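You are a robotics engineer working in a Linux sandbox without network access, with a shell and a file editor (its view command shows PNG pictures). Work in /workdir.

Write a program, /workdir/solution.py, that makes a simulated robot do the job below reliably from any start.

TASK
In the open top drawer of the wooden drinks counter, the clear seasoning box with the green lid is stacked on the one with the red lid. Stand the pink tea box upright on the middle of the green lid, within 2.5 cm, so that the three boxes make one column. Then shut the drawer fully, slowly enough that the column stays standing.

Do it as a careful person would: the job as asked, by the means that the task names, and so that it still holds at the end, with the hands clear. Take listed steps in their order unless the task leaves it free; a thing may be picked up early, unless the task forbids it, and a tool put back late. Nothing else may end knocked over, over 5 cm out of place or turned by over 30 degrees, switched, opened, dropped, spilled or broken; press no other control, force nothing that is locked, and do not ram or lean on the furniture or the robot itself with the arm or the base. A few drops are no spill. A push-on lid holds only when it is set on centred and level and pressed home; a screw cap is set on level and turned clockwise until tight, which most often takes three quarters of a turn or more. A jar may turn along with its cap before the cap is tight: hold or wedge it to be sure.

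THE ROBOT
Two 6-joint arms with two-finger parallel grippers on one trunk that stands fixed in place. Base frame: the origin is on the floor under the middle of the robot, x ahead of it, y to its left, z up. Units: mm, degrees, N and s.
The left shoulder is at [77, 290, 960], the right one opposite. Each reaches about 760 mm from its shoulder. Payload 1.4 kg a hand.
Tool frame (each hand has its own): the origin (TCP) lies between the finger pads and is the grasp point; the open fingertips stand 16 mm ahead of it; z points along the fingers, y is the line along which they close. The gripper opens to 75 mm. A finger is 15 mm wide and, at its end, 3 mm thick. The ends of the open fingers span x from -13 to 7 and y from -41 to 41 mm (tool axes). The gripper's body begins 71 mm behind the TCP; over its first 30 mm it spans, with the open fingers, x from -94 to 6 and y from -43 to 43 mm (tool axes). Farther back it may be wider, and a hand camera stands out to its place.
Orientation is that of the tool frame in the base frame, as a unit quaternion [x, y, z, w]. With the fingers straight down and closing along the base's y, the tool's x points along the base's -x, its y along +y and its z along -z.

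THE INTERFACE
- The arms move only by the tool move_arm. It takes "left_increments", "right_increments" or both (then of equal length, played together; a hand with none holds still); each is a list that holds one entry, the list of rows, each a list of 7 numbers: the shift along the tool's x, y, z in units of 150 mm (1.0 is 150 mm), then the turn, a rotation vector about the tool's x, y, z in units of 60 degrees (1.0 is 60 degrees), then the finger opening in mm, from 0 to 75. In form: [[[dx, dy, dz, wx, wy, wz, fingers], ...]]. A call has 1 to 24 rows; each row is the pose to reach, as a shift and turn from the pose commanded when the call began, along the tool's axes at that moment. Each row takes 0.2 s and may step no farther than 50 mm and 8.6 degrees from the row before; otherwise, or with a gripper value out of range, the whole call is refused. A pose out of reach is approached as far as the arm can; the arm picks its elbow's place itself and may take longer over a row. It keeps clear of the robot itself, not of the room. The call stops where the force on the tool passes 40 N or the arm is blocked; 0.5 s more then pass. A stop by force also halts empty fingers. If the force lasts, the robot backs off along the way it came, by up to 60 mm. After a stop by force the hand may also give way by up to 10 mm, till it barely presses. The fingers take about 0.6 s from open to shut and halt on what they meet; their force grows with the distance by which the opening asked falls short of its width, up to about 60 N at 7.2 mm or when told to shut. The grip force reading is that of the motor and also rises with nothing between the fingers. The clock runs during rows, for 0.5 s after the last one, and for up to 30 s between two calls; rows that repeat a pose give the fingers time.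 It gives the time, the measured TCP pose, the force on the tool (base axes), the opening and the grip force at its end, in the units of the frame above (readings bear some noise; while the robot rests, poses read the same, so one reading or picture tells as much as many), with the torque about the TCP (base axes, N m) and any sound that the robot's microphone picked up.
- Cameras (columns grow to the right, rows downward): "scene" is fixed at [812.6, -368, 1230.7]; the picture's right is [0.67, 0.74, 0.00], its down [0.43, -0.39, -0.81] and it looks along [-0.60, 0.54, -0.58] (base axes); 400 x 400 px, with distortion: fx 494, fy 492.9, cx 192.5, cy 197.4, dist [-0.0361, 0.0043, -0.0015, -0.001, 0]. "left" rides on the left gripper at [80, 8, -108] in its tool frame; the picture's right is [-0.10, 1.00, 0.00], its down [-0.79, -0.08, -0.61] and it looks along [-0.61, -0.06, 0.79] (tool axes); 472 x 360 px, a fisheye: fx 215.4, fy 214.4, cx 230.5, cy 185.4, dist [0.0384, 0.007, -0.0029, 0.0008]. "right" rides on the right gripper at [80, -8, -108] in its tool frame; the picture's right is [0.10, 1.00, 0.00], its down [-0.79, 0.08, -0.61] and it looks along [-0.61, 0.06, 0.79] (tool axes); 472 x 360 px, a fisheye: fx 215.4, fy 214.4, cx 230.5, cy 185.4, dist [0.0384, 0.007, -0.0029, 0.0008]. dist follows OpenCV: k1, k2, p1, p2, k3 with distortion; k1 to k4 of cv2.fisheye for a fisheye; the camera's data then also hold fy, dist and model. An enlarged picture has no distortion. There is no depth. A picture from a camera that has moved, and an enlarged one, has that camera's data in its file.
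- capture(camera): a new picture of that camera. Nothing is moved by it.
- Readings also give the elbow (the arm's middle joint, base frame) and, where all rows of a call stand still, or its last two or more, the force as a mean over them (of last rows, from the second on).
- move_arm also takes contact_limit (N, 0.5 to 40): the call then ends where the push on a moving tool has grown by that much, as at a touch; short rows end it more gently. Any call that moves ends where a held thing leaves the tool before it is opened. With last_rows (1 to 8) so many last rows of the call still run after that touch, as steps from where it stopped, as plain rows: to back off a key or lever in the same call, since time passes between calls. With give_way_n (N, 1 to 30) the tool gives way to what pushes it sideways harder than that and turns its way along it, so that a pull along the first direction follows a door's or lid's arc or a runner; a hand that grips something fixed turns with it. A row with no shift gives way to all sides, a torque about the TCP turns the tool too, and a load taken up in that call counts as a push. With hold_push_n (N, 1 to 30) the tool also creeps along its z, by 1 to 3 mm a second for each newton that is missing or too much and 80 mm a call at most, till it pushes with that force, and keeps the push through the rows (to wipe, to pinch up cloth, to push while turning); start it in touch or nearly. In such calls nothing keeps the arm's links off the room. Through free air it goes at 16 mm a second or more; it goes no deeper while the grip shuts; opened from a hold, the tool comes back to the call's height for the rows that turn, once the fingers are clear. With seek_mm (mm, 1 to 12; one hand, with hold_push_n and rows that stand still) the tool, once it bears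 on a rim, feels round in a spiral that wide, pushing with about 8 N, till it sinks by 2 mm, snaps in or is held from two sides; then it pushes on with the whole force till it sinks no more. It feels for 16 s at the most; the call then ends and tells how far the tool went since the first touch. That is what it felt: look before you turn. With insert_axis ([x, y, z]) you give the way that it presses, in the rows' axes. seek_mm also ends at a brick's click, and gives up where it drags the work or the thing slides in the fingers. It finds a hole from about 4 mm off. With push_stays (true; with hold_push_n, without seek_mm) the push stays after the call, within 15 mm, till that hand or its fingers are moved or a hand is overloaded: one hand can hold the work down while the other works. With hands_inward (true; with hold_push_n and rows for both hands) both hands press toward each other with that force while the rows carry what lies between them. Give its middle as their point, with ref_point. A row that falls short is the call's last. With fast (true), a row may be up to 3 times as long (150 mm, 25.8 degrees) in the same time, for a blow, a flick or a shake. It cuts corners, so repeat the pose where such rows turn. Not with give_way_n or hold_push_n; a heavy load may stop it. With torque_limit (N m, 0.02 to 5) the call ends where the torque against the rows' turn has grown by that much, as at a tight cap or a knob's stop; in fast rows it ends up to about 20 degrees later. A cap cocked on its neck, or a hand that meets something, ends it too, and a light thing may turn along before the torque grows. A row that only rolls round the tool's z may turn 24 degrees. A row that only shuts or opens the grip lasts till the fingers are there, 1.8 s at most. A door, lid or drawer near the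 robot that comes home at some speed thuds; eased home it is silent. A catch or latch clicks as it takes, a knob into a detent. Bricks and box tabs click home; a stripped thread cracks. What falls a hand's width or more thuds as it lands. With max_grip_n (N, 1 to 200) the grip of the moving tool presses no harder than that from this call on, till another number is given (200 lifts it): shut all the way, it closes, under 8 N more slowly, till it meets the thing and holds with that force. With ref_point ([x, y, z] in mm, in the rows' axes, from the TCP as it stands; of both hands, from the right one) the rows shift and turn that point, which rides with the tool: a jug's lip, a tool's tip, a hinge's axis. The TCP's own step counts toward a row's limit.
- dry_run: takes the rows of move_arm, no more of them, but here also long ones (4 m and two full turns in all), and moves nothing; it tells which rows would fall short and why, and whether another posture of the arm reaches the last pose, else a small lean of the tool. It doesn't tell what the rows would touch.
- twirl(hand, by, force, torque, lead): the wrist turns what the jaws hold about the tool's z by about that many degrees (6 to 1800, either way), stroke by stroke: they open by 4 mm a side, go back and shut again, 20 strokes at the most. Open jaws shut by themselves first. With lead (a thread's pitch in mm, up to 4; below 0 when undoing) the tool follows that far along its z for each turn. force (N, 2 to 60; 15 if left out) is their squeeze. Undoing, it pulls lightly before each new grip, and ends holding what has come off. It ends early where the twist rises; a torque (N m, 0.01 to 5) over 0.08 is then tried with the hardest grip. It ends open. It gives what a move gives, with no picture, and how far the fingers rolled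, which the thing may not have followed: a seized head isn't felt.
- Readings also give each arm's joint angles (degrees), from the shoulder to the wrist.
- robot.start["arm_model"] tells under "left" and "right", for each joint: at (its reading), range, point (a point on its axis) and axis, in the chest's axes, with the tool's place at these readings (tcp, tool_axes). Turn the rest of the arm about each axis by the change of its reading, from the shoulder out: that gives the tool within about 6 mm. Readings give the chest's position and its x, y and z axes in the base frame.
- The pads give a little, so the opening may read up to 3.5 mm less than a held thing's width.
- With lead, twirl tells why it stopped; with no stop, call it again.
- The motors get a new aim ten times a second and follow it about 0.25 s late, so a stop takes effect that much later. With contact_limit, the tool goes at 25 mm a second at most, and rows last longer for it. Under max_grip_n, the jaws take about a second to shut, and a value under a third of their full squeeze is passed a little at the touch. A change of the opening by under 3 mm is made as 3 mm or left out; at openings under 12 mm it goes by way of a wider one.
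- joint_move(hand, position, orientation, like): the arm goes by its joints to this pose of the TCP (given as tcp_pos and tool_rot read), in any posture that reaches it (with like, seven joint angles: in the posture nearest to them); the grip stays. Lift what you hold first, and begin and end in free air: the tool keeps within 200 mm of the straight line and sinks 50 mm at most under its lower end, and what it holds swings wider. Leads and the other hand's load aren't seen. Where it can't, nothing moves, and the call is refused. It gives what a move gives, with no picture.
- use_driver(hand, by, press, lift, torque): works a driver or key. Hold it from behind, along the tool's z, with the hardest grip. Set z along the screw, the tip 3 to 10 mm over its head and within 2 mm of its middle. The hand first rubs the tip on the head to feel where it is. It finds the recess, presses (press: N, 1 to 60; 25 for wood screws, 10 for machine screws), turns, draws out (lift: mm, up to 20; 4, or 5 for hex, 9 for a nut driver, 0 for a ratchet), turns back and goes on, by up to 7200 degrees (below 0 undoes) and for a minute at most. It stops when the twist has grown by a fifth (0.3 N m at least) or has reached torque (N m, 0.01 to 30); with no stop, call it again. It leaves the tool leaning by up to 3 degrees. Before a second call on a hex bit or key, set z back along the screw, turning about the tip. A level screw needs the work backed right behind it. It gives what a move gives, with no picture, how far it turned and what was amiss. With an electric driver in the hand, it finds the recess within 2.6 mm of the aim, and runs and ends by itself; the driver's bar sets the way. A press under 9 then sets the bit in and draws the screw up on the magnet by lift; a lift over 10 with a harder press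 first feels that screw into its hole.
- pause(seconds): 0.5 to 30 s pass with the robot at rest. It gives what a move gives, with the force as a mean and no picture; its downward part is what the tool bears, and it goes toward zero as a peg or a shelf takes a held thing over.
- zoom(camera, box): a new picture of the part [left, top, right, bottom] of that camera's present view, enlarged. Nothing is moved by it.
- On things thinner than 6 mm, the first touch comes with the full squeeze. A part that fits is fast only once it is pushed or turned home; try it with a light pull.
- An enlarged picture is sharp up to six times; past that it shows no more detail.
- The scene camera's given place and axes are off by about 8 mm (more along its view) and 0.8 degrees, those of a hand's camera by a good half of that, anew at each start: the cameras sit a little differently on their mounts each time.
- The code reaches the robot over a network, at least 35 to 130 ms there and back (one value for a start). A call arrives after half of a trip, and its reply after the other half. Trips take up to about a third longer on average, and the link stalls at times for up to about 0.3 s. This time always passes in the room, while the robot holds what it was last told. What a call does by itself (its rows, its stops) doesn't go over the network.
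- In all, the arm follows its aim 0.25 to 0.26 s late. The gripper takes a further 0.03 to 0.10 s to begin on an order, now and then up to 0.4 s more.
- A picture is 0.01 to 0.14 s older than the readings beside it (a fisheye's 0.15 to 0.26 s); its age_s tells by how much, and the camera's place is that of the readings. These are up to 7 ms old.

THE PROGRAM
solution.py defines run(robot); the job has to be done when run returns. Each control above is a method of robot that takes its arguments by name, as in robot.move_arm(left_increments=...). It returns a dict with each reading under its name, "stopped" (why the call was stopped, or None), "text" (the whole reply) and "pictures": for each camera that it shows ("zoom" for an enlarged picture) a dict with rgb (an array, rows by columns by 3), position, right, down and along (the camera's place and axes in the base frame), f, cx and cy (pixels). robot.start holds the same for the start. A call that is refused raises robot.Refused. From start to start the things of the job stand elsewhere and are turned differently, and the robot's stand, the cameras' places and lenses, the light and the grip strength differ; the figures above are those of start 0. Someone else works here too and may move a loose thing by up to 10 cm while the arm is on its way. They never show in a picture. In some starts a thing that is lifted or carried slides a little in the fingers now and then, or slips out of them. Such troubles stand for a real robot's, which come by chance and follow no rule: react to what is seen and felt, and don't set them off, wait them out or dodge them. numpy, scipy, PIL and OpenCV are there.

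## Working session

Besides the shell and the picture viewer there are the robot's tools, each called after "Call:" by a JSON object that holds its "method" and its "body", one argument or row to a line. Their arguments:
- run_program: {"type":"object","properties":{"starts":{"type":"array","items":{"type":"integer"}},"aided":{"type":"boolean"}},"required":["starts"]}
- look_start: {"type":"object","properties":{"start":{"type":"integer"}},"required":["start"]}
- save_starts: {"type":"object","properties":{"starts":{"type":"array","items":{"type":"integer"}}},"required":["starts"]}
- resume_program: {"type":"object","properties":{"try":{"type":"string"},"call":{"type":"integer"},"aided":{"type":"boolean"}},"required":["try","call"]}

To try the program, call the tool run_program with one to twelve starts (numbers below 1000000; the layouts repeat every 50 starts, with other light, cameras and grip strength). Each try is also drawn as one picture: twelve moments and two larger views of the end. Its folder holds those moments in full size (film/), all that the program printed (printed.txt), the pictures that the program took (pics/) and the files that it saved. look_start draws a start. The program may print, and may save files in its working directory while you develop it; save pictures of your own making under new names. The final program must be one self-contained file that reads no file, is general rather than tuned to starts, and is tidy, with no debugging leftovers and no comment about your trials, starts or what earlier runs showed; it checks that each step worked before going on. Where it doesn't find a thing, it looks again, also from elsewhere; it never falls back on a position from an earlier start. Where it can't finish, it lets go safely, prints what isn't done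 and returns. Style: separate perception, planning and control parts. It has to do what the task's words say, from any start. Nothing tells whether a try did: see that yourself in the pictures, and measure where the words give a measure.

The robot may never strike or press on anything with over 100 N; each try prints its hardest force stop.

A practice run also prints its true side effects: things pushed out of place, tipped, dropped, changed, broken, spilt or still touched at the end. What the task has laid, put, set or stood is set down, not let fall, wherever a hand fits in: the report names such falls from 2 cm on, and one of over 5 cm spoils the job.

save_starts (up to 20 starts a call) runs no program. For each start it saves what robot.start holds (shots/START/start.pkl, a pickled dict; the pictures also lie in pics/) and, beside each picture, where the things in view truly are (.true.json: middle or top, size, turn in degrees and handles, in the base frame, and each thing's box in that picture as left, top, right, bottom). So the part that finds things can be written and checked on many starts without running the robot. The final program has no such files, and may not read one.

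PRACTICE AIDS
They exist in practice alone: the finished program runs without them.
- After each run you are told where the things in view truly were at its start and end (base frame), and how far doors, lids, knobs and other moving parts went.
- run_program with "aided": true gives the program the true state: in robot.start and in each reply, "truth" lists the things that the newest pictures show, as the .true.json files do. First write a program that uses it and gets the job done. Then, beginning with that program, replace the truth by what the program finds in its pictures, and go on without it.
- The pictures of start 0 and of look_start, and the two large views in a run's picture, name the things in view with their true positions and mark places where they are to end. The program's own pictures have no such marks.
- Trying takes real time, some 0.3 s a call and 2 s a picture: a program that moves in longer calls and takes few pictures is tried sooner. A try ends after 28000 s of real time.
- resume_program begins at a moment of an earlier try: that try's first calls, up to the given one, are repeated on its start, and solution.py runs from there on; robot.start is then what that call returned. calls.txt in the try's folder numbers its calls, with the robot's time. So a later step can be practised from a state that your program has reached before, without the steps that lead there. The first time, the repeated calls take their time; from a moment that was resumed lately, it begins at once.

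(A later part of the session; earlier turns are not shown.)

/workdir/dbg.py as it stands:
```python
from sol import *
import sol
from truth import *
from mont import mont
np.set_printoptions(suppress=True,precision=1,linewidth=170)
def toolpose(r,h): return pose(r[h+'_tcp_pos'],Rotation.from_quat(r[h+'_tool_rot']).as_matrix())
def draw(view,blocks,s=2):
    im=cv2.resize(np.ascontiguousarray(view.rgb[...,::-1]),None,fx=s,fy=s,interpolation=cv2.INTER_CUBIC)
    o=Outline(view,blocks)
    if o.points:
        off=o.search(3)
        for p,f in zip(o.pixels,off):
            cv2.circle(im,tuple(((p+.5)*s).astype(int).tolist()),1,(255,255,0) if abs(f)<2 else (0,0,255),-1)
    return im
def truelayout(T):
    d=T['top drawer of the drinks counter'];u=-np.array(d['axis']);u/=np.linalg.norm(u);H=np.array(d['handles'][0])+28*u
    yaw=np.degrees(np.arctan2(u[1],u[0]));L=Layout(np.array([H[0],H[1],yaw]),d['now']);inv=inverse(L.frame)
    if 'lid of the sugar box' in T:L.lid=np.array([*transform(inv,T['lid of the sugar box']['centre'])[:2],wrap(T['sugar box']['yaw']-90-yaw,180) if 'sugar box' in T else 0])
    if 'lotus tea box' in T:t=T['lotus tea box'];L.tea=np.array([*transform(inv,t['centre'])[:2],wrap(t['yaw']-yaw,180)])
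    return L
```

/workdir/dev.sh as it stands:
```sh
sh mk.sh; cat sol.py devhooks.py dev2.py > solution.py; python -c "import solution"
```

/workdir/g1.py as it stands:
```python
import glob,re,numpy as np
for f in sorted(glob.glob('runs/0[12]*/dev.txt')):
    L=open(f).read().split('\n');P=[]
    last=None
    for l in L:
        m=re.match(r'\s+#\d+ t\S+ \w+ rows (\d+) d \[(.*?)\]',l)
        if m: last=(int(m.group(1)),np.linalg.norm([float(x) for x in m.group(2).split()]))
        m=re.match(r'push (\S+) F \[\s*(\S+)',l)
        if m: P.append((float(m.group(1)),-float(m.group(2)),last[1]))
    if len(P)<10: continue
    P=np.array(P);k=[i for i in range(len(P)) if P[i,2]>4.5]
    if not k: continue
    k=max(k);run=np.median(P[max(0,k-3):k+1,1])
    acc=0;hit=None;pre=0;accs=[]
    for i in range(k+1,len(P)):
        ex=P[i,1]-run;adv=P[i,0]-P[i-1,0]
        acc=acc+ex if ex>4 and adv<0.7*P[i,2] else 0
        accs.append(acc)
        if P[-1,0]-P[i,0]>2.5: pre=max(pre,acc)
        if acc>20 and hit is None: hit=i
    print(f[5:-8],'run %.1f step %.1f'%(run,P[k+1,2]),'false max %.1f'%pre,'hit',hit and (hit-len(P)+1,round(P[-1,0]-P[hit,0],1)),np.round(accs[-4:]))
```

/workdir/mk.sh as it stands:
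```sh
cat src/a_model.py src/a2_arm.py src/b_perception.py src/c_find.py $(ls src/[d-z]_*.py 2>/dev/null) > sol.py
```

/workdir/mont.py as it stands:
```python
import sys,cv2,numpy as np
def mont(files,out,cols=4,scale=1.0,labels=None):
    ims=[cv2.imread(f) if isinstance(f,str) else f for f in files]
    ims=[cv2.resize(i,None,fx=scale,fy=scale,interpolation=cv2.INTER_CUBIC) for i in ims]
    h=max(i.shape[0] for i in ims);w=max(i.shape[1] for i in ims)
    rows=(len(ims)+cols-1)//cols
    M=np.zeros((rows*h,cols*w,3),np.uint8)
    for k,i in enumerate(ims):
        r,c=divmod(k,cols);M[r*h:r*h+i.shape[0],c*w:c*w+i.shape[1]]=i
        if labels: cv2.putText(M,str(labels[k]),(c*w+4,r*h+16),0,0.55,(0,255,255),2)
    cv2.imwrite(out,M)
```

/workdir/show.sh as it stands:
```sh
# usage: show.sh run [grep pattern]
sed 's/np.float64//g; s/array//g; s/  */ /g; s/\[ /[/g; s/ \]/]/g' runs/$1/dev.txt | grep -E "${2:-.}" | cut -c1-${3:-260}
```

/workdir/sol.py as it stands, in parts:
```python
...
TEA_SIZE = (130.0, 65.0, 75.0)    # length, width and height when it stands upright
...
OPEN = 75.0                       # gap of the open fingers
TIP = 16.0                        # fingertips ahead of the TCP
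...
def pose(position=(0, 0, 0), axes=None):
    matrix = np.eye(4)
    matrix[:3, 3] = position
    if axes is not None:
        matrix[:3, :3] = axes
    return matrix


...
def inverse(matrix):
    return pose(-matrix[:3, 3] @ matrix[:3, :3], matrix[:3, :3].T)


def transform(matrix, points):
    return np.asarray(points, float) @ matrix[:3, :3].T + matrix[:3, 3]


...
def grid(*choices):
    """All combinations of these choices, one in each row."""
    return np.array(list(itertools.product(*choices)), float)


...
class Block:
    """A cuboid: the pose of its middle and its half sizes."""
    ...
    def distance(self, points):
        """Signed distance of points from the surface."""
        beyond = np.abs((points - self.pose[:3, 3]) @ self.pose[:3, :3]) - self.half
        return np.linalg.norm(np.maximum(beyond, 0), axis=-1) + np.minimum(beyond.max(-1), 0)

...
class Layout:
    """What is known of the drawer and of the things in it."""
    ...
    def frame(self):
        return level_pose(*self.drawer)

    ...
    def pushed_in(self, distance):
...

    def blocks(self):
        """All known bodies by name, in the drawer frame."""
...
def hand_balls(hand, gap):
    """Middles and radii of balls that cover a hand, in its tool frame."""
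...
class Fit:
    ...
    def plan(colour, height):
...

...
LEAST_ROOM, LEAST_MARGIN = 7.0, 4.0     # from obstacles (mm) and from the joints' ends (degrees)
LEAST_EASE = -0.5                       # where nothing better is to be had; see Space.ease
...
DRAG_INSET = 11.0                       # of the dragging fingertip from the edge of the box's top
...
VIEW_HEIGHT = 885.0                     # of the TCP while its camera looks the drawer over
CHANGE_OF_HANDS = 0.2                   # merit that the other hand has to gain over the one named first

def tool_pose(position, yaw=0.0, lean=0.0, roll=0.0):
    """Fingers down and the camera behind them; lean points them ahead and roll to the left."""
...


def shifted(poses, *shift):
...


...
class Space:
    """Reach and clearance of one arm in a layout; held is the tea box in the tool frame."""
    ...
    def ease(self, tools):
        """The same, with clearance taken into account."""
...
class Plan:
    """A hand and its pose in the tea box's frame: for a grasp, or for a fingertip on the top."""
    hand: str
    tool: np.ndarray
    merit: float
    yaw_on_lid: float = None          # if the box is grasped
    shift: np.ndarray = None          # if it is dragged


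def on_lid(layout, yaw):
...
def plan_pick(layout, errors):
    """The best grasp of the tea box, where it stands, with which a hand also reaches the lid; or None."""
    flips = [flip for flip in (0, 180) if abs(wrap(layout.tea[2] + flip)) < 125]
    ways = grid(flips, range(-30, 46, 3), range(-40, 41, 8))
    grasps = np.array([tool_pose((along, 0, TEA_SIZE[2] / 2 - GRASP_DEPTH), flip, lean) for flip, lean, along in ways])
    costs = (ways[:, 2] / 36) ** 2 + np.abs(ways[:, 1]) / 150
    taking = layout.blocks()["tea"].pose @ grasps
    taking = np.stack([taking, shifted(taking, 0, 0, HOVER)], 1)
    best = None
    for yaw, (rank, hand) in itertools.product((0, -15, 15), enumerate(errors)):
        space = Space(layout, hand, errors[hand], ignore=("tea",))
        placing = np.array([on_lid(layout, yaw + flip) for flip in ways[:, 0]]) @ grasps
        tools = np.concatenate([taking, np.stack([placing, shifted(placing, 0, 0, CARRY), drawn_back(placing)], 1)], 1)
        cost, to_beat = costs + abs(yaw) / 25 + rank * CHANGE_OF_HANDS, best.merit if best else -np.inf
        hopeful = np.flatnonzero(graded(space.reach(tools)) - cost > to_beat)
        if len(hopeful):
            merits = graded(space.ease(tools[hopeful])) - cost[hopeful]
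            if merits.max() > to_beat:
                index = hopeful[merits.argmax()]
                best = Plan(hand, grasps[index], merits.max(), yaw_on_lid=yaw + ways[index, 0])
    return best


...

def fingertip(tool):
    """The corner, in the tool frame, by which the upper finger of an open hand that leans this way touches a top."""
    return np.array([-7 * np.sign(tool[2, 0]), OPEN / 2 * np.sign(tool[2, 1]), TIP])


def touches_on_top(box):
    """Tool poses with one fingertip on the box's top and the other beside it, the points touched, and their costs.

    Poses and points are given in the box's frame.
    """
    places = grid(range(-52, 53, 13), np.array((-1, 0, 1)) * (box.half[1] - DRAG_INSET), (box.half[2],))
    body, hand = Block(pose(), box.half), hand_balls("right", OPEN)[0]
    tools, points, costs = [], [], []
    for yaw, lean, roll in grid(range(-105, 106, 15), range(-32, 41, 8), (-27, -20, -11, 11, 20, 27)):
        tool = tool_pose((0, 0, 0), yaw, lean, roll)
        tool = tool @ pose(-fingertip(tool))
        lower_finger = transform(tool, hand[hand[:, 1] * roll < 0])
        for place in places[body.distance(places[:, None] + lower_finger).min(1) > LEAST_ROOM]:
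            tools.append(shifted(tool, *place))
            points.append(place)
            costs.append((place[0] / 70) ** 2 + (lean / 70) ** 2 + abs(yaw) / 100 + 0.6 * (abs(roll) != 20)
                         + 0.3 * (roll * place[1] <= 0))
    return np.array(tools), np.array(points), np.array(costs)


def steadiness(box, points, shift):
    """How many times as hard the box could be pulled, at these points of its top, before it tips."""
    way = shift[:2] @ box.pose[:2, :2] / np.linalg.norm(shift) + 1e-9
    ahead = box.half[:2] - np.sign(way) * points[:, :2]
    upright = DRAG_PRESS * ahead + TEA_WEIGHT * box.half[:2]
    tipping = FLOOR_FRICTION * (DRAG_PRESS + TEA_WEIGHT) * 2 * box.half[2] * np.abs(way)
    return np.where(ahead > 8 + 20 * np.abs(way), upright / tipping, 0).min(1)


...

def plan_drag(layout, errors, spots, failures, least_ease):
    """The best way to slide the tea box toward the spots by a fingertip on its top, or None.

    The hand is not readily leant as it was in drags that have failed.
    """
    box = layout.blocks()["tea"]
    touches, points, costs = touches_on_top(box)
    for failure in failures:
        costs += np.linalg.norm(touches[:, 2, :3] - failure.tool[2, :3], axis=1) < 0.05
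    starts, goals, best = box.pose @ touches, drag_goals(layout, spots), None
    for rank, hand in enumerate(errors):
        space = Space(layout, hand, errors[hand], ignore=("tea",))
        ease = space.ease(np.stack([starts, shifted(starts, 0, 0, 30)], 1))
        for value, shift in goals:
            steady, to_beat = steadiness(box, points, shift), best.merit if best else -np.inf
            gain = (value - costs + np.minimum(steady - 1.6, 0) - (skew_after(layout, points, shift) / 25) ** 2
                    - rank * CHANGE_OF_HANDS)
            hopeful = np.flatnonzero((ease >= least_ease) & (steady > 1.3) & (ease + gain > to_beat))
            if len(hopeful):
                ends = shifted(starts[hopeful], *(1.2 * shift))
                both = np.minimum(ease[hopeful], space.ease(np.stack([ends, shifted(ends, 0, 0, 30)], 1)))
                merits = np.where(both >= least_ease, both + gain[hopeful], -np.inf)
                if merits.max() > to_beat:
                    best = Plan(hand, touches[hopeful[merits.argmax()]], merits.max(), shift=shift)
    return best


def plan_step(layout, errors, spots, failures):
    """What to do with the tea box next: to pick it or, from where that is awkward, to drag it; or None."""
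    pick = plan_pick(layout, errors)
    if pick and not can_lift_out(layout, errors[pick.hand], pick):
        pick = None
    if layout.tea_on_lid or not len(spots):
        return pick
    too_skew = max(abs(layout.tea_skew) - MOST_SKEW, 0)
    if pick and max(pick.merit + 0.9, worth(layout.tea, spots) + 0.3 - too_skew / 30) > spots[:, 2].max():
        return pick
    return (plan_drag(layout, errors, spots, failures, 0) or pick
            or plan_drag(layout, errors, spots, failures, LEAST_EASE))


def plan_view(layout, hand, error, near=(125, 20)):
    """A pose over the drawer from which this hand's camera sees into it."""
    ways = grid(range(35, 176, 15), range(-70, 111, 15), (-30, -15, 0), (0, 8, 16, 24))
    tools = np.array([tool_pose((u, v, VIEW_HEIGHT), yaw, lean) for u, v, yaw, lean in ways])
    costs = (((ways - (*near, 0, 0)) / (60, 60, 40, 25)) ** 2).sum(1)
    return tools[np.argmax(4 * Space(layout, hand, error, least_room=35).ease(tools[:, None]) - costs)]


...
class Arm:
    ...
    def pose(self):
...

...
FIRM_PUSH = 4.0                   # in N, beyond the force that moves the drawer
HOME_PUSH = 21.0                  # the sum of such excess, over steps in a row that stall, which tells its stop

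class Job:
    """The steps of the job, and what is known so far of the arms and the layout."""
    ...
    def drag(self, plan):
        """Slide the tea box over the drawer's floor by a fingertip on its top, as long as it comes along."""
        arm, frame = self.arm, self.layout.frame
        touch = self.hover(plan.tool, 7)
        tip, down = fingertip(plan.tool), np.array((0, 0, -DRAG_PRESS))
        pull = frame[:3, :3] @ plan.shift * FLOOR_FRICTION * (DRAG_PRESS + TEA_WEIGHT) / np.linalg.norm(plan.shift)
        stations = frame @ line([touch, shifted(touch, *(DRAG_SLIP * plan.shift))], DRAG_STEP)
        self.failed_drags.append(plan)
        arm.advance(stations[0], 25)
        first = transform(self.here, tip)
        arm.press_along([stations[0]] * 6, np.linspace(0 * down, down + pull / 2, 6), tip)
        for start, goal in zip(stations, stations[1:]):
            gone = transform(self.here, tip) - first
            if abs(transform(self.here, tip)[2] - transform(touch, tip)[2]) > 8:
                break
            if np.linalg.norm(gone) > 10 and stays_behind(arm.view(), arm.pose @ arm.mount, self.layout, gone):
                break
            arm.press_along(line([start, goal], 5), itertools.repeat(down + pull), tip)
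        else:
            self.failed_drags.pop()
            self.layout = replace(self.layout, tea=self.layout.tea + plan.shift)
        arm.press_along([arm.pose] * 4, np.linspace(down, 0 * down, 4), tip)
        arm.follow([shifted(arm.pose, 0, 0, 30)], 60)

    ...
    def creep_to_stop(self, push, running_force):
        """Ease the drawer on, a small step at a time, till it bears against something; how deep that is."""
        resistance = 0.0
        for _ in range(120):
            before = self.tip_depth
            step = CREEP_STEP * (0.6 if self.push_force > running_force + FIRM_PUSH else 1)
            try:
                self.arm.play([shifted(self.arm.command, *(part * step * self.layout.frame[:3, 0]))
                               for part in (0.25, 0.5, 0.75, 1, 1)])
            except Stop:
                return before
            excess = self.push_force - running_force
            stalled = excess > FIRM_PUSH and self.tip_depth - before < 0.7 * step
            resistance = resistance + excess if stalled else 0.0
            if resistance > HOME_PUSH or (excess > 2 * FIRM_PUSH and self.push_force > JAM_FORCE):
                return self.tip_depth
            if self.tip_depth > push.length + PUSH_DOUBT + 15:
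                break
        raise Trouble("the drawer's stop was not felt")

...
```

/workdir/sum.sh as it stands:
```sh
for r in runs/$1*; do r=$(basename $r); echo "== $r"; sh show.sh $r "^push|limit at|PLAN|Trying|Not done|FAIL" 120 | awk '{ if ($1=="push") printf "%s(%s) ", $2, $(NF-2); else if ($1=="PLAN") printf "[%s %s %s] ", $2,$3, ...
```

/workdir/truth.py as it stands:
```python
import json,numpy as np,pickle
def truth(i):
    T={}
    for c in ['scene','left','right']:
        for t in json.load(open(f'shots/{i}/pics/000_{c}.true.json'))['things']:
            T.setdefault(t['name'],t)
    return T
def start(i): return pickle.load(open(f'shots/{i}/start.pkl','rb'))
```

```bash
cd /workdir; cat > brief.sh <<'E'
sh show.sh $1 "PLAN|Trying|Not done|^LOOK.* at \[[0-9. -]* 8[789][0-9]\.|FOLLOW.*True|limit at" 400 | sed -E 's/ lid \[[^]]*\]//; s/ (pa|le)[01].*//; s/ at \[[^]]*\]//; s/ ok d[0-9]+//; s/ 574.0//; s/, 611.\]\)/]/' | cut -c1-${2:-140}
E
for r in 92 142; do echo == $r; sh brief.sh 033_start$r; done; echo == 91; sh sum.sh 033_start91 | cut -c1-900; echo == 87; sh show.sh 033_start87 "LOOK|Trying|PLAN" 330 | grep -B2 Trying | sed -E 's/ lid \[[^]]*\]//; s/ err \[[^]]*\]//' | cut -c1-200
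```

```text
== 92
PLAN right m-4.4 z [3.5 5.6 -7.5] x [-6.3 -4.5 -6.3] p [37.8 -31.8 46.8] shift [13. -7.5 0.] 19.7s
LOOK #5 err [-2. 2.1 -1.5 0.1 -2. 0.2] op301 tea [92.2 121.4 -0.9] TRUE (([92.1, 119.5], 0, 0)
PLAN left m-5.2 z [-3.3 0.2 -9.4] x [-8.1 -5.3 2.7] p [-8. -57.4 47.3] shift [15. 0. 0.] 9.8s
LOOK #8 err [-1.8 5.2 -2.8 0.6 1.2 1.3] op301 tea [90. 120.4 -1.] TRUE (([92.1, 119.5], 0, 0)
PLAN left m-5.1 z [-3.3 0.2 -9.4] x [-8.1 -5.3 2.7] p [-8. -57.4 47.3] shift [15. 0. 0.] 6.7s
LOOK #29 err [-1.9 5.4 -4.2 0.9 1. 1.2] op302 tea [118.2 119.8 0.1] TRUE (([108.4, 118.8], 1, 0)
PLAN right m-4.2 z [4.8 4.5 -7.5] x [-7.2 -2.8 -6.3] p [41.7 -15.6 46.8] shift [10.6 -10.6 0.] 10.4s
LOOK #32 err [-1.9 1.1 -0.4 -0. -2. 0.3] op302 tea [109.2 120.6 0.7] TRUE (([108.4, 118.8], 1, 0)
PLAN right m-4.8 z [4.8 4.5 -7.5] x [-7.2 -2.8 -6.3] p [54.7 -15.6 46.8] shift [7.5 -13. 0.] 5.1s
LOOK #49 err [-3.5 2.8 -1.3 -0. -1.9 0.7] op302 tea [118.8 108.7 -5.6] TRUE (([118.3, 107.5], -5, 0)
PLAN right m-4.1 z [4.8 4.5 -7.5] x [-7.2 -2.8 -6.3] p [54.7 -15.6 46.8] shift [7.5 -13. 0.] 4.2s
LOOK #65 err [-4. 3.6 -0.9 0. -1.9 0.8] op302 tea [128.9 95.1 -12.6] TRUE (([128.9, 94. ], -12, 0)
PLAN left m-4.2 z [-2.3 -0.4 -9.7] x [-6.8 7.2 1.4] p [-1. 31.6 46.9] shift [15. 0. 0.] 8.4s
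LOOK #68 err [-1.7 5.3 -3.3 0.6 1.2 1.2] op301 tea [129. 93.6 -12.9] TRUE (([128.9, 94. ], -12, 0)
PLAN plan_step None
PLAN plan_step None
Not done: standing the tea box on the green lid, shutting the drawer (no hand can get at the tea box).
== 142
PLAN right m-6.1 z [3.5 5.6 -7.5] x [-6.3 -4.5 -6.3] p [37.8 -31.8 46.8] shift [14.5 3.9 0.] 26.3s
LOOK #5 err [4.9 4.4 0. 0.1 -1.9 -0.2] op301 tea [91. 120.9 -0.9] TRUE (([92.1, 119.5], 0, 0)
PLAN plan_step None
Not done: standing the tea box on the green lid, shutting the drawer (no hand can get at the tea box).
== 91
== 033_start91
left m-2.9 ] left m-2.7 ] left m-2.2 ] left m-2.3 ] left m-2.4 ] left m-2.1 ] left m-2.2 ] Trying again: the tea box has been moved.
right m-0.8 pick] right m-0.8 pick] F#108 plan_push ('right', ] 8.0(-11.2) 42.5(-11.9) 80.8(-12.) 120.8(-14.8) 163.3(-13.9) 205.9(-13.4) 248.4(-14.3) 263.4(-18.3) 265.0(-15.5) 266.6(-15.2) 267.8(-15.4) 270.0(-14.6) 270.6(-15.1) 273.5(-15.1) 274.9(-15.) 276.5(-15.4) 279.9(-13.7) 280.5(-13.6) 282.8(-15.3) 283.7(-15.4) 285.9(-16.) 287.7(-15.3) 288.6(-15.2) 290.0(-15.8) 292.9(-15.8) 293.5(-16.1) 295.0(-19.) 295.2(-26.4)  #155 t297.3 right rows 5 d 0.3 0.1 0.9] at 609.8, 131.9, 750.0] F 0.8, 0.6, -0.5] gap 0.6 0.0 stopped in r

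== 87
LOOK #7 ok d10 at [140.6 80.5 704.] op301 tea [104.6 99.8 -0.3] 574.0 TRUE (([105.5, 99. , 611.]), 0, 0) wo0.94/25 li1.00/145 te0.92/434 
LOOK #9 ok d3 at [143.5 83.1 696.] op301 tea [148.6 55.3 -0.2] 574.0 TRUE (([140.9, 55.2, 611.]), 0, 0) wo1.00/23 li1.00/107 te0.82/433 
Trying again: the tea box has been moved.
--
LOOK #18 ok d5 at [162.8 71.4 696.6] op302 tea [138.4 56. -1.3] 574.0 TRUE (([140.9, 55.2, 611.]), 0, 0) wo1.00/66 li0.99/236 te0.60/417 
LOOK #20 ok d4 at [158.9 69.7 674.] op303 tea None 574.0 TRUE (([140.9, 55.2, 611.]), 0, 0) wo1.00/71 li1.00/209 
Trying again: the tea box has been moved.
--
PLAN left m0.6 z [0. -1.9 -9.8] x [-10. 0. 0.] p [0. 18.4 46.1] shift [15. 0. 0.] 3.0s
LOOK #27 ok d11 at [141.6 77.5 706.5] op300 tea None 574.0 TRUE (([140.9, 55.2, 611.]), 0, 0) le1.00/35 ri0.48/106 wo1.00/34 li1.00/291 
Trying again: the tea box has been moved.
--
LOOK #34 ok d9 at [150.4 59. 747.4] op302 tea [140.5 55.4 -0.8] 574.0 TRUE (([140.9, 55.2, 611.]), 0, 0) le1.00/200 ri0.49/187 wo1.00/108 li1.00/296 te0.85/359 
LOOK #36 ok d5 at [162.9 67.7 709.9] op302 tea None 574.0 TRUE (([140.9, 55.2, 611.]), 0, 0) wo1.00/71 li0.99/254 
Trying again: the tea box has been moved.
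--
LOOK #43 ok d10 at [143.1 74.7 710.1] op301 tea [142.5 57.2 -0.5] 574.0 TRUE (([140.9, 55.2, 611.]), 0, 0) le0.00/55 ri0.48/107 wo1.00/32 li1.00/302 te0.75/443 
LOOK #45 ok d4 at [143.1 76.6 691.9] op301 tea None 574.0 TRUE (([140.9, 55.2, 611.]), 0, 0) wo1.00/13 li1.00/277 
Trying again: the tea box has been moved.
```

```bash
cd /workdir; cat > g6.py <<'E'
from sol import *
import sys
np.set_printoptions(suppress=True,precision=1,linewidth=200)
rng=np.random.default_rng(0)
def family(gap,N=40000):
    az=rng.uniform(-100,120,N);tilt=rng.uniform(0,65,N);spin=rng.uniform(-180,180,N)
    R=(Rotation.from_euler('z',az[:,None],degrees=True)*Rotation.from_euler('y',-tilt[:,None],degrees=True)*Rotation.from_euler('z',(spin-az)[:,None],degrees=True)).as_matrix()@np.diag([-1.,1,-1])
    T=np.tile(np.eye(4),(N,1,1));T[:,:3,:3]=R
    return T,np.c_[az,tilt,spin]
for tea in((92,120,0),(129,94,-12),(88,60,0),(110,120,0)):
  for pulled in (0,70):
    L=Layout(np.array([443.,-113,45]),300.,np.array([132.7,-75.4,0]),np.array(tea,float)).pushed_in(-pulled);box=L.blocks()['tea'];body=Block(pose(),box.half)
    for mode in('upper','lower','shut'):
        gap=0 if mode=='shut' else OPEN
        T,A=family(gap);N=len(T);sy=np.sign(T[:,2,1])*(1 if mode=='upper' else -1)
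        tip=np.c_[-7*np.sign(T[:,2,0]),sy*(37.5 if mode=='upper' else gap/2+3.5),np.full(N,16.)]
        P=np.c_[rng.uniform(-45,45,N),rng.uniform(-21.5,21.5,N),np.full(N,37.5)]
        T[:,:3,3]=P-np.einsum('nij,nj->ni',T[:,:3,:3],tip)
        if mode=='upper':
            h=hand_balls('right',OPEN)[0];W=np.einsum('nij,kj->nki',T[:,:3,:3],h)+T[:,None,:3,3]
            d=np.where(h[None,:,1]*sy[:,None]<0,body.distance(W),99).min(1);ok=d>7
        else: ok=np.abs(T[:,2,1])>(.15 if mode=='lower' else -1)
        out=''
        for hand in('right','left'):
            sp=Space(L,hand,np.zeros(6),gap,ignore=('tea',));S=box.pose@T[ok]
            e=sp.ease(np.stack([S,shifted(S,0,0,30),shifted(S,18,0,0)],1));i=e.argmax()
            out+='  %s %.1f n0=%d %s %s'%(hand[0],e[i],(e>0).sum(),A[ok][i].round(),P[ok][i,:2].round())
        print(tea,pulled,mode,out,flush=True)
E
OMP_NUM_THREADS=1 timeout 560 python g6.py; python - <<'E'
import re,glob,collections
from dbg import *
print(collections.Counter(tuple(truelayout(truth(i)).drawer[:2].round()) for i in range(30)))
E
```

```text
(92, 120, 0) 0 upper   r 1.0 n0=5 [47. 55. 40.] [44. 10.]  l 1.0 n0=53 [  56.    2. -178.] [39. -5.]
(92, 120, 0) 0 lower   r 1.0 n0=190 [ 60.  32. -90.] [-0. 18.]  l 1.0 n0=194 [  1.  17. -87.] [13. 21.]
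(92, 120, 0) 0 shut   r 1.0 n0=167 [ 63.  36. -87.] [23. 13.]  l 1.0 n0=307 [-57.   1.  -6.] [ 40. -13.]
(92, 120, 0) 70 upper   r 1.0 n0=68 [66. 41. 31.] [38. 16.]  l 1.0 n0=100 [67.  4.  7.] [40. -8.]
(92, 120, 0) 70 lower   r 1.0 n0=337 [ 37.  12. -89.] [-16.  13.]  l 1.0 n0=190 [ 37.  12. -89.] [-16.  13.]
(92, 120, 0) 70 shut   r 1.0 n0=582 [ 74.  27. -76.] [43. -4.]  l 1.0 n0=341 [ -76.    2. -169.] [ 43. -21.]
(129, 94, -12) 0 upper   r 0.9 n0=7 [38. 47. 33.] [39. 14.]  l 1.0 n0=75 [  26.    1. -175.] [12.  8.]
(129, 94, -12) 0 lower   r 1.0 n0=157 [ 51.  21. -80.] [-43. -17.]  l 1.0 n0=511 [ -23.   26. -161.] [ 44. -13.]
(129, 94, -12) 0 shut   r 1.0 n0=144 [55. 43. 46.] [39. 20.]  l 1.0 n0=945 [  62.    6. -145.] [13. 21.]
(129, 94, -12) 70 upper   r 1.0 n0=115 [44. 26. 24.] [32.  7.]  l 1.0 n0=179 [101.   1.  19.] [4. 4.]
(129, 94, -12) 70 lower   r 1.0 n0=562 [ 61.  34. -41.] [21. 14.]  l 1.0 n0=671 [ -47.   10. -141.] [20.  1.]
(129, 94, -12) 70 shut   r 1.0 n0=979 [21. 20. 36.] [41. -6.]  l 1.0 n0=1342 [-57.   6.  10.] [29.  2.]
(88, 60, 0) 0 upper   r -0.5 n0=0 [-89.  56.  78.] [-11.  18.]  l 1.0 n0=35 [-24.   2. -21.] [29. -2.]
(88, 60, 0) 0 lower   r 1.0 n0=283 [ 9. 15. 95.] [ 35. -21.]  l 1.0 n0=101 [-44.  11.  30.] [44. -1.]
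(88, 60, 0) 0 shut   r 1.0 n0=350 [ 5. 13. 98.] [41. -5.]  l 1.0 n0=127 [-23.   1.  29.] [41.  4.]
(88, 60, 0) 70 upper   r 1.0 n0=127 [91.  6. 90.] [ 32. -13.]  l 1.0 n0=44 [-88.   1. -27.] [16. -8.]
(88, 60, 0) 70 lower   r 1.0 n0=486 [-24.  10.  51.] [28. -8.]  l 1.0 n0=98 [-93.  23.  19.] [33. -8.]
(88, 60, 0) 70 shut   r 1.0 n0=930 [76. 14. 93.] [ 31. -20.]  l 1.0 n0=176 [-91.   8. -19.] [44.  0.]
(110, 120, 0) 0 upper   r 1.0 n0=14 [39. 56. 38.] [41.  9.]  l 1.0 n0=153 [3. 8. 1.] [39. -5.]
(110, 120, 0) 0 lower   r 1.0 n0=234 [ 45.  39. -77.] [ -3. -12.]  l 1.0 n0=298 [ 23.  13. -98.] [35. 16.]
(110, 120, 0) 0 shut   r 1.0 n0=215 [ 57.  44. -80.] [25.  9.]  l 1.0 n0=549 [ 120.   11. -170.] [41. -6.]
(110, 120, 0) 70 upper   r 1.0 n0=126 [32. 28. 28.] [ 45. -15.]  l 1.0 n0=261 [ 108.    1. -160.] [18.  4.]
(110, 120, 0) 70 lower   r 1.0 n0=451 [ 57.  36. -82.] [37. -4.]  l 1.0 n0=299 [ -73.   16. -156.] [ 39. -20.]
(110, 120, 0) 70 shut   r 1.0 n0=804 [ 79.  25. -90.] [-11. -17.]  l 1.0 n0=622 [ -63.    4. -165.] [ 32. -20.]
Counter({(np.float64(381.0), np.float64(-107.0)): 12, (np.float64(381.0), np.float64(-37.0)): 5, (np.float64(345.0), np.float64(-1.0)): 3, (np.float64(451.0), np.float64(-107.0)): 3, (np.float64(416.0), np.float64(-72.0)): 3, (np.float64(345.0), np.float64(-72.0)): 2, (np.float64(393.0), np.float64(-45.0)): 1, (np.float64(343.0), np.float64(5.0)): 1})
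```

```bash
cd /workdir; cp -r src src_v3; python - <<'E'
p='src/d_plan.py'; s=open(p).read()
old=s[s.index("def fingertip("):s.index("def steadiness(")]
new='''def touches_on_top(box, upper):
    """Poses of the open hand, rolled aside, with a fingertip on the box's top; the points touched, and the costs.

    It is the tip of the lower finger, or that of the upper one while the lower one hangs beside the box.
    Poses and points are given in the box's frame.
    """
    places = grid(range(-52, 53, 13), np.array((-1, 0, 1)) * (box.half[1] - DRAG_INSET), (box.half[2],))
    body, hand = Block(pose(), box.half), hand_balls("right", OPEN)[0]
    tools, points, costs = [], [], []
    for yaw, lean, roll in grid(range(-105, 106, 15), range(-32, 41, 8), (-27, -20, -11, 11, 20, 27)):
        tool = tool_pose((0, 0, 0), yaw, lean, roll)
        tool = tool @ pose((7 * np.sign(tool[2, 0]), np.sign(roll) * (-OPEN / 2 if upper else OPEN / 2 + 3), -TIP))
        other_finger = transform(tool, hand[(hand[:, 1] * roll < 0) == upper])
        for place in places[body.distance(places[:, None] + other_finger).min(1) > LEAST_ROOM]:
            tools.append(shifted(tool, *place))
            points.append(place)
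            costs.append((place[0] / 70) ** 2 + (lean / 70) ** 2 + abs(yaw) / 100 + 0.6 * (abs(roll) != 20)
                         + 0.3 * (roll * place[1] <= 0))
    return np.array(tools), np.array(points), np.array(costs)


'''
s=s.replace(old,new)
s=s.replace("def plan_drag(layout, errors, spots, failures, least_ease):","def plan_drag(layout, errors, spots, failures, upper, least_ease):")
s=s.replace("touches_on_top(box)\n","touches_on_top(box, upper)\n")
s=s.replace('''                    best = Plan(hand, touches[hopeful[merits.argmax()]], merits.max(), shift=shift)
''','''                    index = hopeful[merits.argmax()]
                    best = Plan(hand, touches[index], merits.max(), shift=shift,
                                tip=transform(inverse(touches[index]), points[index]))
''')
s=s.replace('''    shift: np.ndarray = None          # if it is dragged
''','''    shift: np.ndarray = None          # if it is dragged
    tip: np.ndarray = None            # the point of the tool that drags it
''')
s=s.replace('''    return (plan_drag(layout, errors, spots, failures, 0) or pick
            or plan_drag(layout, errors, spots, failures, LEAST_EASE))''','''    return (plan_drag(layout, errors, spots, failures, True, 0) or plan_drag(layout, errors, spots, failures, False, 0)
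            or pick or plan_drag(layout, errors, spots, failures, True, LEAST_EASE))''')
open(p,'w').write(s)
p='src/f_job.py'; s=open(p).read()
s=s.replace("tip, down = fingertip(plan.tool), np.array","tip, down = plan.tip, np.array")
open(p,'w').write(s)
E
cat > dev6.py <<'E'

_pd=plan_drag
def plan_drag(l,e,s,f,upper,le): return None if upper else _pd(l,e,s,f,upper,le)
MOST_ROUNDS=7
Job.shut_drawer=lambda s:None
E
sh dev.sh; cat dev6.py >> solution.py; python - <<'E'
from sol import *
for r in(-20,20):print(tool_pose((0,0,0),30,16,r)[2,:3].round(2))
b=Block(pose(),np.array(TEA_SIZE)/2)
import sol_v2
a=touches_on_top(b,True);c=sol_v2.touches_on_top(b);print(len(a[0]),len(c[0]),np.abs(a[0]-c[0]).max(),len(touches_on_top(b,False)[0]))
E
```

```text
[-0.26 -0.34 -0.9 ]
[-0.26  0.34 -0.9 ]
15968 15968 0.0 24300
```

Call:
{"method": "run_program", "body": {
  "starts": [142,92],
  "aided": true
}}

```text
start 142: the program ran to its end; ended at 208 s after 108 calls; force stops 0; side effects: none; picture: runs/034_start142/film.png
truly, at the start (base frame, mm): lotus tea box middle [431.0, 42.0, 611.0], turned -135.0 degrees; lid of the sugar box middle [597.0, -68.0, 714.0], turned to -0.0 degrees (shut 0.0, open 110.0); top drawer of the drinks counter middle [585.0, 26.0, 647.0], slid to 300.0 (shut 0.0, open 391.0); motor switch of the cane press middle [331.0, 575.0, 1090.0], turned to -12.0 degrees (shut -12.0, open 12.0); juice jug middle [397.0, 454.0, 898.0], turned -135.0 degrees; front roller of the cane press middle [287.0, 726.0, 1080.0], turned to -0.0 degrees (shut 0.0, open 360.0); bowl of soybeans middle [530.0, 361.0, 868.0], turned 135.0 degrees; sugar cane press middle [273.0, 777.0, 1010.0], turned -45.0 degrees; sugar box middle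 [594.0, -71.0, 678.0], turned 135.0 degrees; lid of the salt box middle [597.0, -68.0, 642.0], turned to -0.0 degrees (shut 0.0, open 110.0); salt box middle [594.0, -71.0, 606.0], turned 135.0 degrees
truly, at the end (base frame, mm): lotus tea box middle [537.0, 107.0, 611.0], turned -134.0 degrees; lid of the sugar box middle [597.0, -67.0, 714.0], turned to -0.0 degrees (shut 0.0, open 110.0); top drawer of the drinks counter middle [585.0, 27.0, 647.0], slid to 299.6 (shut 0.0, open 391.0); juice jug middle [397.0, 454.0, 898.0], turned -135.0 degrees; motor switch of the cane press middle [331.0, 575.0, 1090.0], turned to -12.0 degrees (shut -12.0, open 12.0); bowl of soybeans middle [530.0, 361.0, 868.0], turned 135.0 degrees
truly, parts that move: lid of the sugar box turns from 0 (shut) to 110 (open) degrees: -0 at the start, -0 to -0 on the way, -0 at the end; top drawer of the drinks counter slides from 0 (shut) to 391 (open) mm: 300 at the start, 299.6 to 300 on the way, 299.6 at the end; motor switch of the cane press turns from -12 (shut) to 12 (open) degrees: -12 at the start, -12 to -12 on the way, -12 at the end; front roller of the cane press turns from 0 (shut) to 360 (open) degrees: -0 at the start, -0 to -0 on the way, -0 at the end; lid of the salt box turns from 0 (shut) to 110 (open) degrees: -0 at the start, -0 to -0 on the way, -0 at the end; second door of the drinks counter turns from 0 (shut) to 110 (open) degrees: 0 at the start, 0 to 0 on the way, 0 at the end; second drawer of the drinks counter slides from 0 (shut) to 391 (open) mm: 0 at the start, 0 to 0 on the way, 0 at the end
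Not done: standing the tea box on the green lid, shutting the drawer (the tea box did not come to stand on the

start 92: the program ran to its end; ended at 251 s after 134 calls; force stops 0; side effects: none; picture: runs/034_start92/film.png
truly, at the start (base frame, mm): lotus tea box middle [431.0, 42.0, 611.0], turned -135.0 degrees; lid of the sugar box middle [597.0, -68.0, 714.0], turned to -0.0 degrees (shut 0.0, open 110.0); top drawer of the drinks counter middle [585.0, 26.0, 647.0], slid to 300.0 (shut 0.0, open 391.0); sugar box middle [594.0, -71.0, 678.0], turned 135.0 degrees; lid of the salt box middle [597.0, -68.0, 642.0], turned to -0.0 degrees (shut 0.0, open 110.0); salt box middle [594.0, -71.0, 606.0], turned 135.0 degrees; bowl of soybeans middle [530.0, 361.0, 868.0], turned 135.0 degrees; juice jug middle [397.0, 454.0, 898.0], turned -135.0 degrees; dessert bowl middle [673.0, 204.0, 866.0], turned 135.0 degrees
truly, at the end (base frame, mm): lotus tea box middle [599.0, -69.0, 755.0], turned -135.0 degrees; lid of the sugar box middle [598.0, -67.0, 714.0], turned to -0.0 degrees (shut 0.0, open 110.0); top drawer of the drinks counter middle [585.0, 26.0, 647.0], slid to 299.8 (shut 0.0, open 391.0); juice jug middle [397.0, 454.0, 898.0], turned -135.0 degrees; bowl of soybeans middle [530.0, 361.0, 868.0], turned 135.0 degrees
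truly, parts that move: lid of the sugar box turns from 0 (shut) to 110 (open) degrees: -0 at the start, -0 to -0 on the way, -0 at the end; top drawer of the drinks counter slides from 0 (shut) to 391 (open) mm: 300 at the start, 299.8 to 300 on the way, 299.8 at the end; lid of the salt box turns from 0 (shut) to 110 (open) degrees: -0 at the start, -0 to -0 on the way, -0 at the end; second door of the drinks counter turns from 0 (shut) to 110 (open) degrees: 0 at the start, 0 to 0 on the way, 0 at the end; second drawer of the drinks counter slides from 0 (shut) to 391 (open) mm: 0 at the start, 0 to 0 on the way, 0 at the end; motor switch of the cane press turns from -12 (shut) to 12 (open) degrees: -12 at the start, -12 to -12 on the way, -12 at the end; front roller of the cane press turns from 0 (shut) to 360 (open) degrees: -0 at the start, -0 to -0 on the way, -0 at the end
```

```bash
cd /workdir; for r in 142 92; do echo == $r; sh brief.sh 034_start$r | sed -E 's/ err \[[^]]*\]//'; done; sh show.sh 034_start142 "LOOK" 330 | sed -E 's/ lid \[[^]]*\]//; s/TRUE.*\), [0-9-]+, [0-9]+\)//' | sed -n 2,14p | cut -c1-170
```

```text
== 142
PLAN left m-2.8 z [3.4 0. -9.4] x [-0. 10. 0.] p [32.6 21.5 66.4] shift [58. -15.5 0.] 8.0s
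LOOK #5 op300 tea [91.6 118.8 1.] TRUE (([92.1, 119.5], 0, 0)
PLAN left m-3.0 z [3.4 0. -9.4] x [-0. 10. 0.] p [32.6 21.5 66.4] shift [58. -15.5 0.] 8.3s
LOOK #29 op298 tea [139.5 112. -6.4] TRUE (([140.9, 111.7], -5, 0)
PLAN left m-1.4 z [1.4 -3.4 -9.3] x [-9.9 -0.5 -1.3] p [17.7 -53.8 67.2] shift [24.1 -6.5 0.] 7.1s
FOLLOW gone [25.3 -0.3 -5.] 0.86 0.67 True
LOOK #45 op297 tea [152.5 106.6 -4.] TRUE (([154.3, 106.8], -4, 0)
PLAN left m-1.1 z [2.8 -3.3 -9.] x [-9.6 -0.9 -2.6] p [15.3 -53.6 67.6] shift [15. 0. 0.] 6.7s
FOLLOW gone [15.8 10.3 -5.4] 0.79 0.16 True
LOOK #59 op299 tea [161.5 106.4 -2.7] TRUE (([162.8, 106.8], -3, 0)
PLAN left m-1.1 z [-0.9 -3.3 -9.4] x [-9.7 2.6 0.] p [-34.4 -53. 66.4] shift [15. 0. 0.] 6.3s
LOOK #73 op299 tea [176.3 104.7 -2.3] TRUE (([177. , 105.4], -2, 0)
PLAN left m-1.1 z [1.4 -1.9 -9.7] x [-9.9 -0.3 -1.4] p [-21.3 -36.5 61.7] shift [21.7 -12.5 0.] 5.7s
LOOK #89 op298 tea [195.8 92.6 -0.4] TRUE (([196.8, 92.6], -1, 0)
PLAN right m-0.6 z [5.4 0. -8.4] x [-8.4 0. -5.4] p [-16. 0. 11.5] shift None 0.9s
LOOK #92 op301 tea [197.5 93.3 -0.7] TRUE (([196.8, 92.6], -1, 0)
PLAN right m0.1 z [6.4 -2.6 -7.2] x [-7.7 -2.2 -6.] p [-4.9 -53.8 67.1] shift [15. 0. 0.] 2.3s
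LOOK #107 op301 tea [213.4 91.9 1.4] TRUE (([213. , 90.5], 1, 0)
Not done: standing the tea box on the green lid, shutting the drawer (the tea box did not come to stand on the lid).
== 92
PLAN left m-1.6 z [3.4 0. -9.4] x [-0. 10. 0.] p [32.6 21.5 66.4] shift [58. -15.5 0.] 8.4s
LOOK #5 op300 tea [90.4 120.2 -1.3] TRUE (([92.1, 119.5], 0, 0)
PLAN left m-1.8 z [3.4 0. -9.4] x [-0. 10. 0.] p [32.6 21.5 66.4] shift [58. -15.5 0.] 8.7s
LOOK #32 op300 tea [125.2 118.2 -5.6] TRUE (([119. , 118.1], -5, 0)
PLAN left m-1.3 z [1.4 -3.4 -9.3] x [-9.9 -0.5 -1.3] p [30.7 -53.8 67.2] shift [25. 0. 0.] 7.9s
LOOK #50 op300 tea [142.5 115.5 -2.] TRUE (([143.7, 116. ], -1, 0)
PLAN left m-0.6 z [0.5 -3.6 -9.3] x [-9.7 2.1 -1.3] p [-3.8 -53.9 67.2] shift [25. 0. 0.] 7.3s
LOOK #67 op299 tea [165. 113. 0.8] TRUE (([168.5, 113.8], 1, 0)
PLAN left m-0.9 z [3.4 0. -9.4] x [-0. 10. 0.] p [32.6 21.5 66.4] shift [13. -7.5 0.] 6.6s
LOOK #83 op299 tea [176.9 108.2 -1.] TRUE (([179.8, 108.2], -2, 0)
PLAN left m-0.7 z [2.8 -1.8 -9.4] x [-9.6 -0.5 -2.7] p [-10.7 -36.5 62.2] shift [21.7 -12.5 0.] 6.2s
LOOK #100 op300 tea [201.1 92.8 -1.1] TRUE (([203.1, 93.3], -1, 0)
PLAN right m-0.4 z [5. 0. -8.7] x [-8.7 0. -5.] p [-16. 0. 11.5] shift None 0.9s
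LOOK #103 op301 tea [203.9 93.8 -0.7] TRUE (([203.1, 93.3], -1, 0)
PLAN right m-0.5 z [5.4 0. -8.4] x [-8.4 0. -5.4] p [-24. 0. 11.5] shift None 1.0s
LOOK #133 op301 tea [135. -78.6 0.1] 714.5 TRUE (([132.4, -77.8, 755.]), 0, 0)
LOOK #7 ok d12 err [7.8 9.5 -3.5 0.3 1.1 1.] at [125.4 124.5 758.1] op301 tea [91.6 119.4 0.7] 574.0  pa0.99/422 le0.46/706 wo1.00/121 li0.76/33 te1.00/160 
LOOK #9 ok d6 err [8.7 11. -3.5 0.4 1.2 0.9] at [125.1 144.5 713.3] op301 tea [91.6 119.4 0.7] 574.0  pa1.00/210 le0.69/525 wo1.00/106 
LOOK #11 ok d4 err [8.5 12. -3.6 0.5 1. 0.8] at [124.3 142.5 691.9] op301 tea [91.6 119.4 0.7] 574.0  pa1.00/141 wo1.00/70 
LOOK #29 ok d18 err [5.6 10.4 -4.7 0.6 1.4 1.] at [107.8 80.3 886.2] op298 tea [139.5 112. -6.4] 574.0  pa1.00/231 le1.00/323 ri0.56/266 wo0.64/308 li1.00/204 te0.95/249 
LOOK #31 ok d10 err [5. 8.8 -5.1 0.6 1.4 0.6] at [149.9 55. 715.1] op299 tea [139.6 111.9 -5.5] 574.0  le1.00/64 ri0.50/261 wo1.00/83 li1.00/272 te0.76/404 
LOOK #33 ok d4 err [3.4 8. -4.9 0.2 1.4 1.] at [148.5 55.5 694.] op299 tea [140.3 111.9 -4.9] 574.0  wo1.00/105 li1.00/278 te0.82/439 
LOOK #45 ok d14 err [6.2 9.9 -4.7 0.1 1.3 0.9] at [126.4 79.4 885.5] op297 tea [152.5 106.6 -4.] 574.0  pa0.98/294 le1.00/341 ri0.57/307 wo0.65/294 li1.00/198 te1.00/249 
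LOOK #47 ok d10 err [4.2 7.5 -4.9 0.5 1.1 0.6] at [160.1 51.4 716.8] op298 tea [152.7 106.2 -3.7] 574.0  wo1.00/97 li1.00/291 te0.83/443 
LOOK #49 ok d4 err [4.3 7.6 -5.4 0.6 1.3 0.6] at [164.9 51.7 694.3] op298 tea [152.8 106.1 -3.6] 574.0  wo1.00/107 li0.99/299 te0.85/470 
LOOK #59 ok d14 err [6. 9.9 -4.2 0.5 1.1 1.] at [109.7 80.3 886.4] op299 tea [161.5 106.4 -2.7] 574.0  pa1.00/197 le0.97/330 ri0.52/269 wo0.64/310 li1.00/204 te1.00/242 
LOOK #61 ok d10 err [5.3 8.1 -5.1 0.7 1.4 1.] at [123. 54.4 713.9] op299 tea [161.7 106.6 -2.6] 574.0  ri0.50/274 wo1.00/44 li1.00/147 te0.95/284 
LOOK #63 ok d4 err [5.4 8.2 -4.4 1. 1.4 1.1] at [122.9 56.5 692.4] op299 tea [161.9 106.9 -2.5] 574.0  wo1.00/54 li1.00/148 te0.94/306 
LOOK #73 ok d13 err [5.9 9.4 -3.9 0.6 1. 1.] at [109.4 78.2 888.9] op299 tea [176.3 104.7 -2.3] 574.0  pa1.00/215 le0.99/336 ri0.51/273 wo0.66/312 li1.00/203 te1.00/236 
```

```bash
cd /workdir; python - <<'E'
p='src/d_plan.py'; s=open(p).read()
old=s[s.index("    return (plan_drag(layout, errors, spots, failures, True, 0)"):s.index("def plan_view(")]
new='''    drag = plan_drag(layout, errors, spots, failures, upper=True)
    if drag is None or drag.merit < POOR_DRAG:
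        drags = (drag, plan_drag(layout, errors, spots, failures, upper=False))
        drag = max(filter(None, drags), key=lambda plan: plan.merit, default=None)
    return drag or pick or plan_drag(layout, errors, spots, failures, upper=False, least_ease=LEAST_EASE)


'''
s=s.replace(old,new)
s=s.replace("failures, upper, least_ease):","failures, upper, least_ease=0.0):")
s=s.replace('''"""The best way to slide the tea box toward the spots by a fingertip on its top, or None.''','''"""The best way to slide the tea box toward the spots by the upper or the lower fingertip on its top, or None.''')
s=s.replace('''CHANGE_OF_HANDS = 0.2 ''','''POOR_DRAG = -2.0                        # merit below which the lower finger, which slips more, is considered too
CHANGE_OF_HANDS = 0.2 ''')
open(p,'w').write(s)
p='src/f_job.py'; s=open(p).read()
s=s.replace("resistance = resistance + excess if stalled else 0.0","resistance = np.hypot(resistance, excess) if stalled else 0.0")
s=s.replace("HOME_PUSH = 21.0                  # the sum of such excess, over steps in a row that stall, which tells its stop",
            "HOME_PUSH = 11.5                  # such excess, squared and summed over stalled steps, that tells its stop")
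open(p,'w').write(s)
E
sed -i 's/# such excess, squared and summed over stalled steps, that tells its stop/# the root sum square of such excess over stalled steps, at its stop/' src/f_job.py
sh mk.sh; awk 'length>120' sol.py
sed -i 's/acc=acc+ex if/acc=np.hypot(acc,ex) if/; s/acc>20/acc>11.5/; s#runs/0\[12\]\*#runs/0[123]*#' g1.py; python g1.py | awk '{for(i=1;i<=NF;i++) if($i=="max") m=$(i+1); if(m>0 || $0!~/float64\(0.[0-4]\)/) print}' | cut -c1-120
sed -i 's/-142\.,/-134.,/; s/-139\.,/-133.,/' g5.py
python - <<'E'
import cv2,numpy as np
ims=[cv2.resize(cv2.imread('runs/033_start87/o_%03d.png'%n),(472,360),interpolation=cv2.INTER_AREA) for n in(18,20,27,45)]
cv2.imwrite('m.png',np.vstack([np.hstack(ims[:2]),np.hstack(ims[2:])]))
E
```

```text
016_start18 run 10.4 step 2.0 false max 0.0 hit None [ 0.  0.  0. 10.]
016_start26 run 12.7 step 2.0 false max 0.0 hit None [ 0.  0.  0. 10.]
016_start4 run 14.2 step 2.0 false max 0.0 hit None [ 0.  0.  0. 10.]
016_start6 run 9.1 step 2.0 false max 0.0 hit (-3, np.float64(0.6)) [12. 14. 17. 19.]
016_start7 run 10.0 step 2.0 false max 0.0 hit None [ 0.  0.  0. 11.]
017_start11 run 9.9 step 2.0 false max 0.0 hit (-3, np.float64(0.5)) [13. 15. 17. 19.]
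017_start20 run 10.9 step 2.0 false max 0.0 hit (-3, np.float64(0.9)) [12. 15. 18. 20.]
018_start17 run 12.7 step 2.0 false max 0.0 hit (-1, np.float64(0.5)) [ 0.  7. 12. 17.]
019_start21 run 13.2 step 2.0 false max 5.7 hit (-2, np.float64(0.7)) [ 8. 12. 15. 20.]
028_start7 run 10.0 step 1.6 false max 4.8 hit (-1, np.float64(0.1)) [ 6.  9. 12. 17.]
029_start23 run 13.6 step 1.6 false max 0.0 hit (-3, np.float64(1.0)) [12. 14. 16. 18.]
030_start59 run 7.0 step 1.6 false max 0.0 hit (-1, np.float64(-0.1)) [ 0.  8. 15. 18.]
030_start73 run 12.8 step 1.6 false max 4.5 hit (-1, np.float64(0.4)) [ 7. 10. 12. 14.]
```

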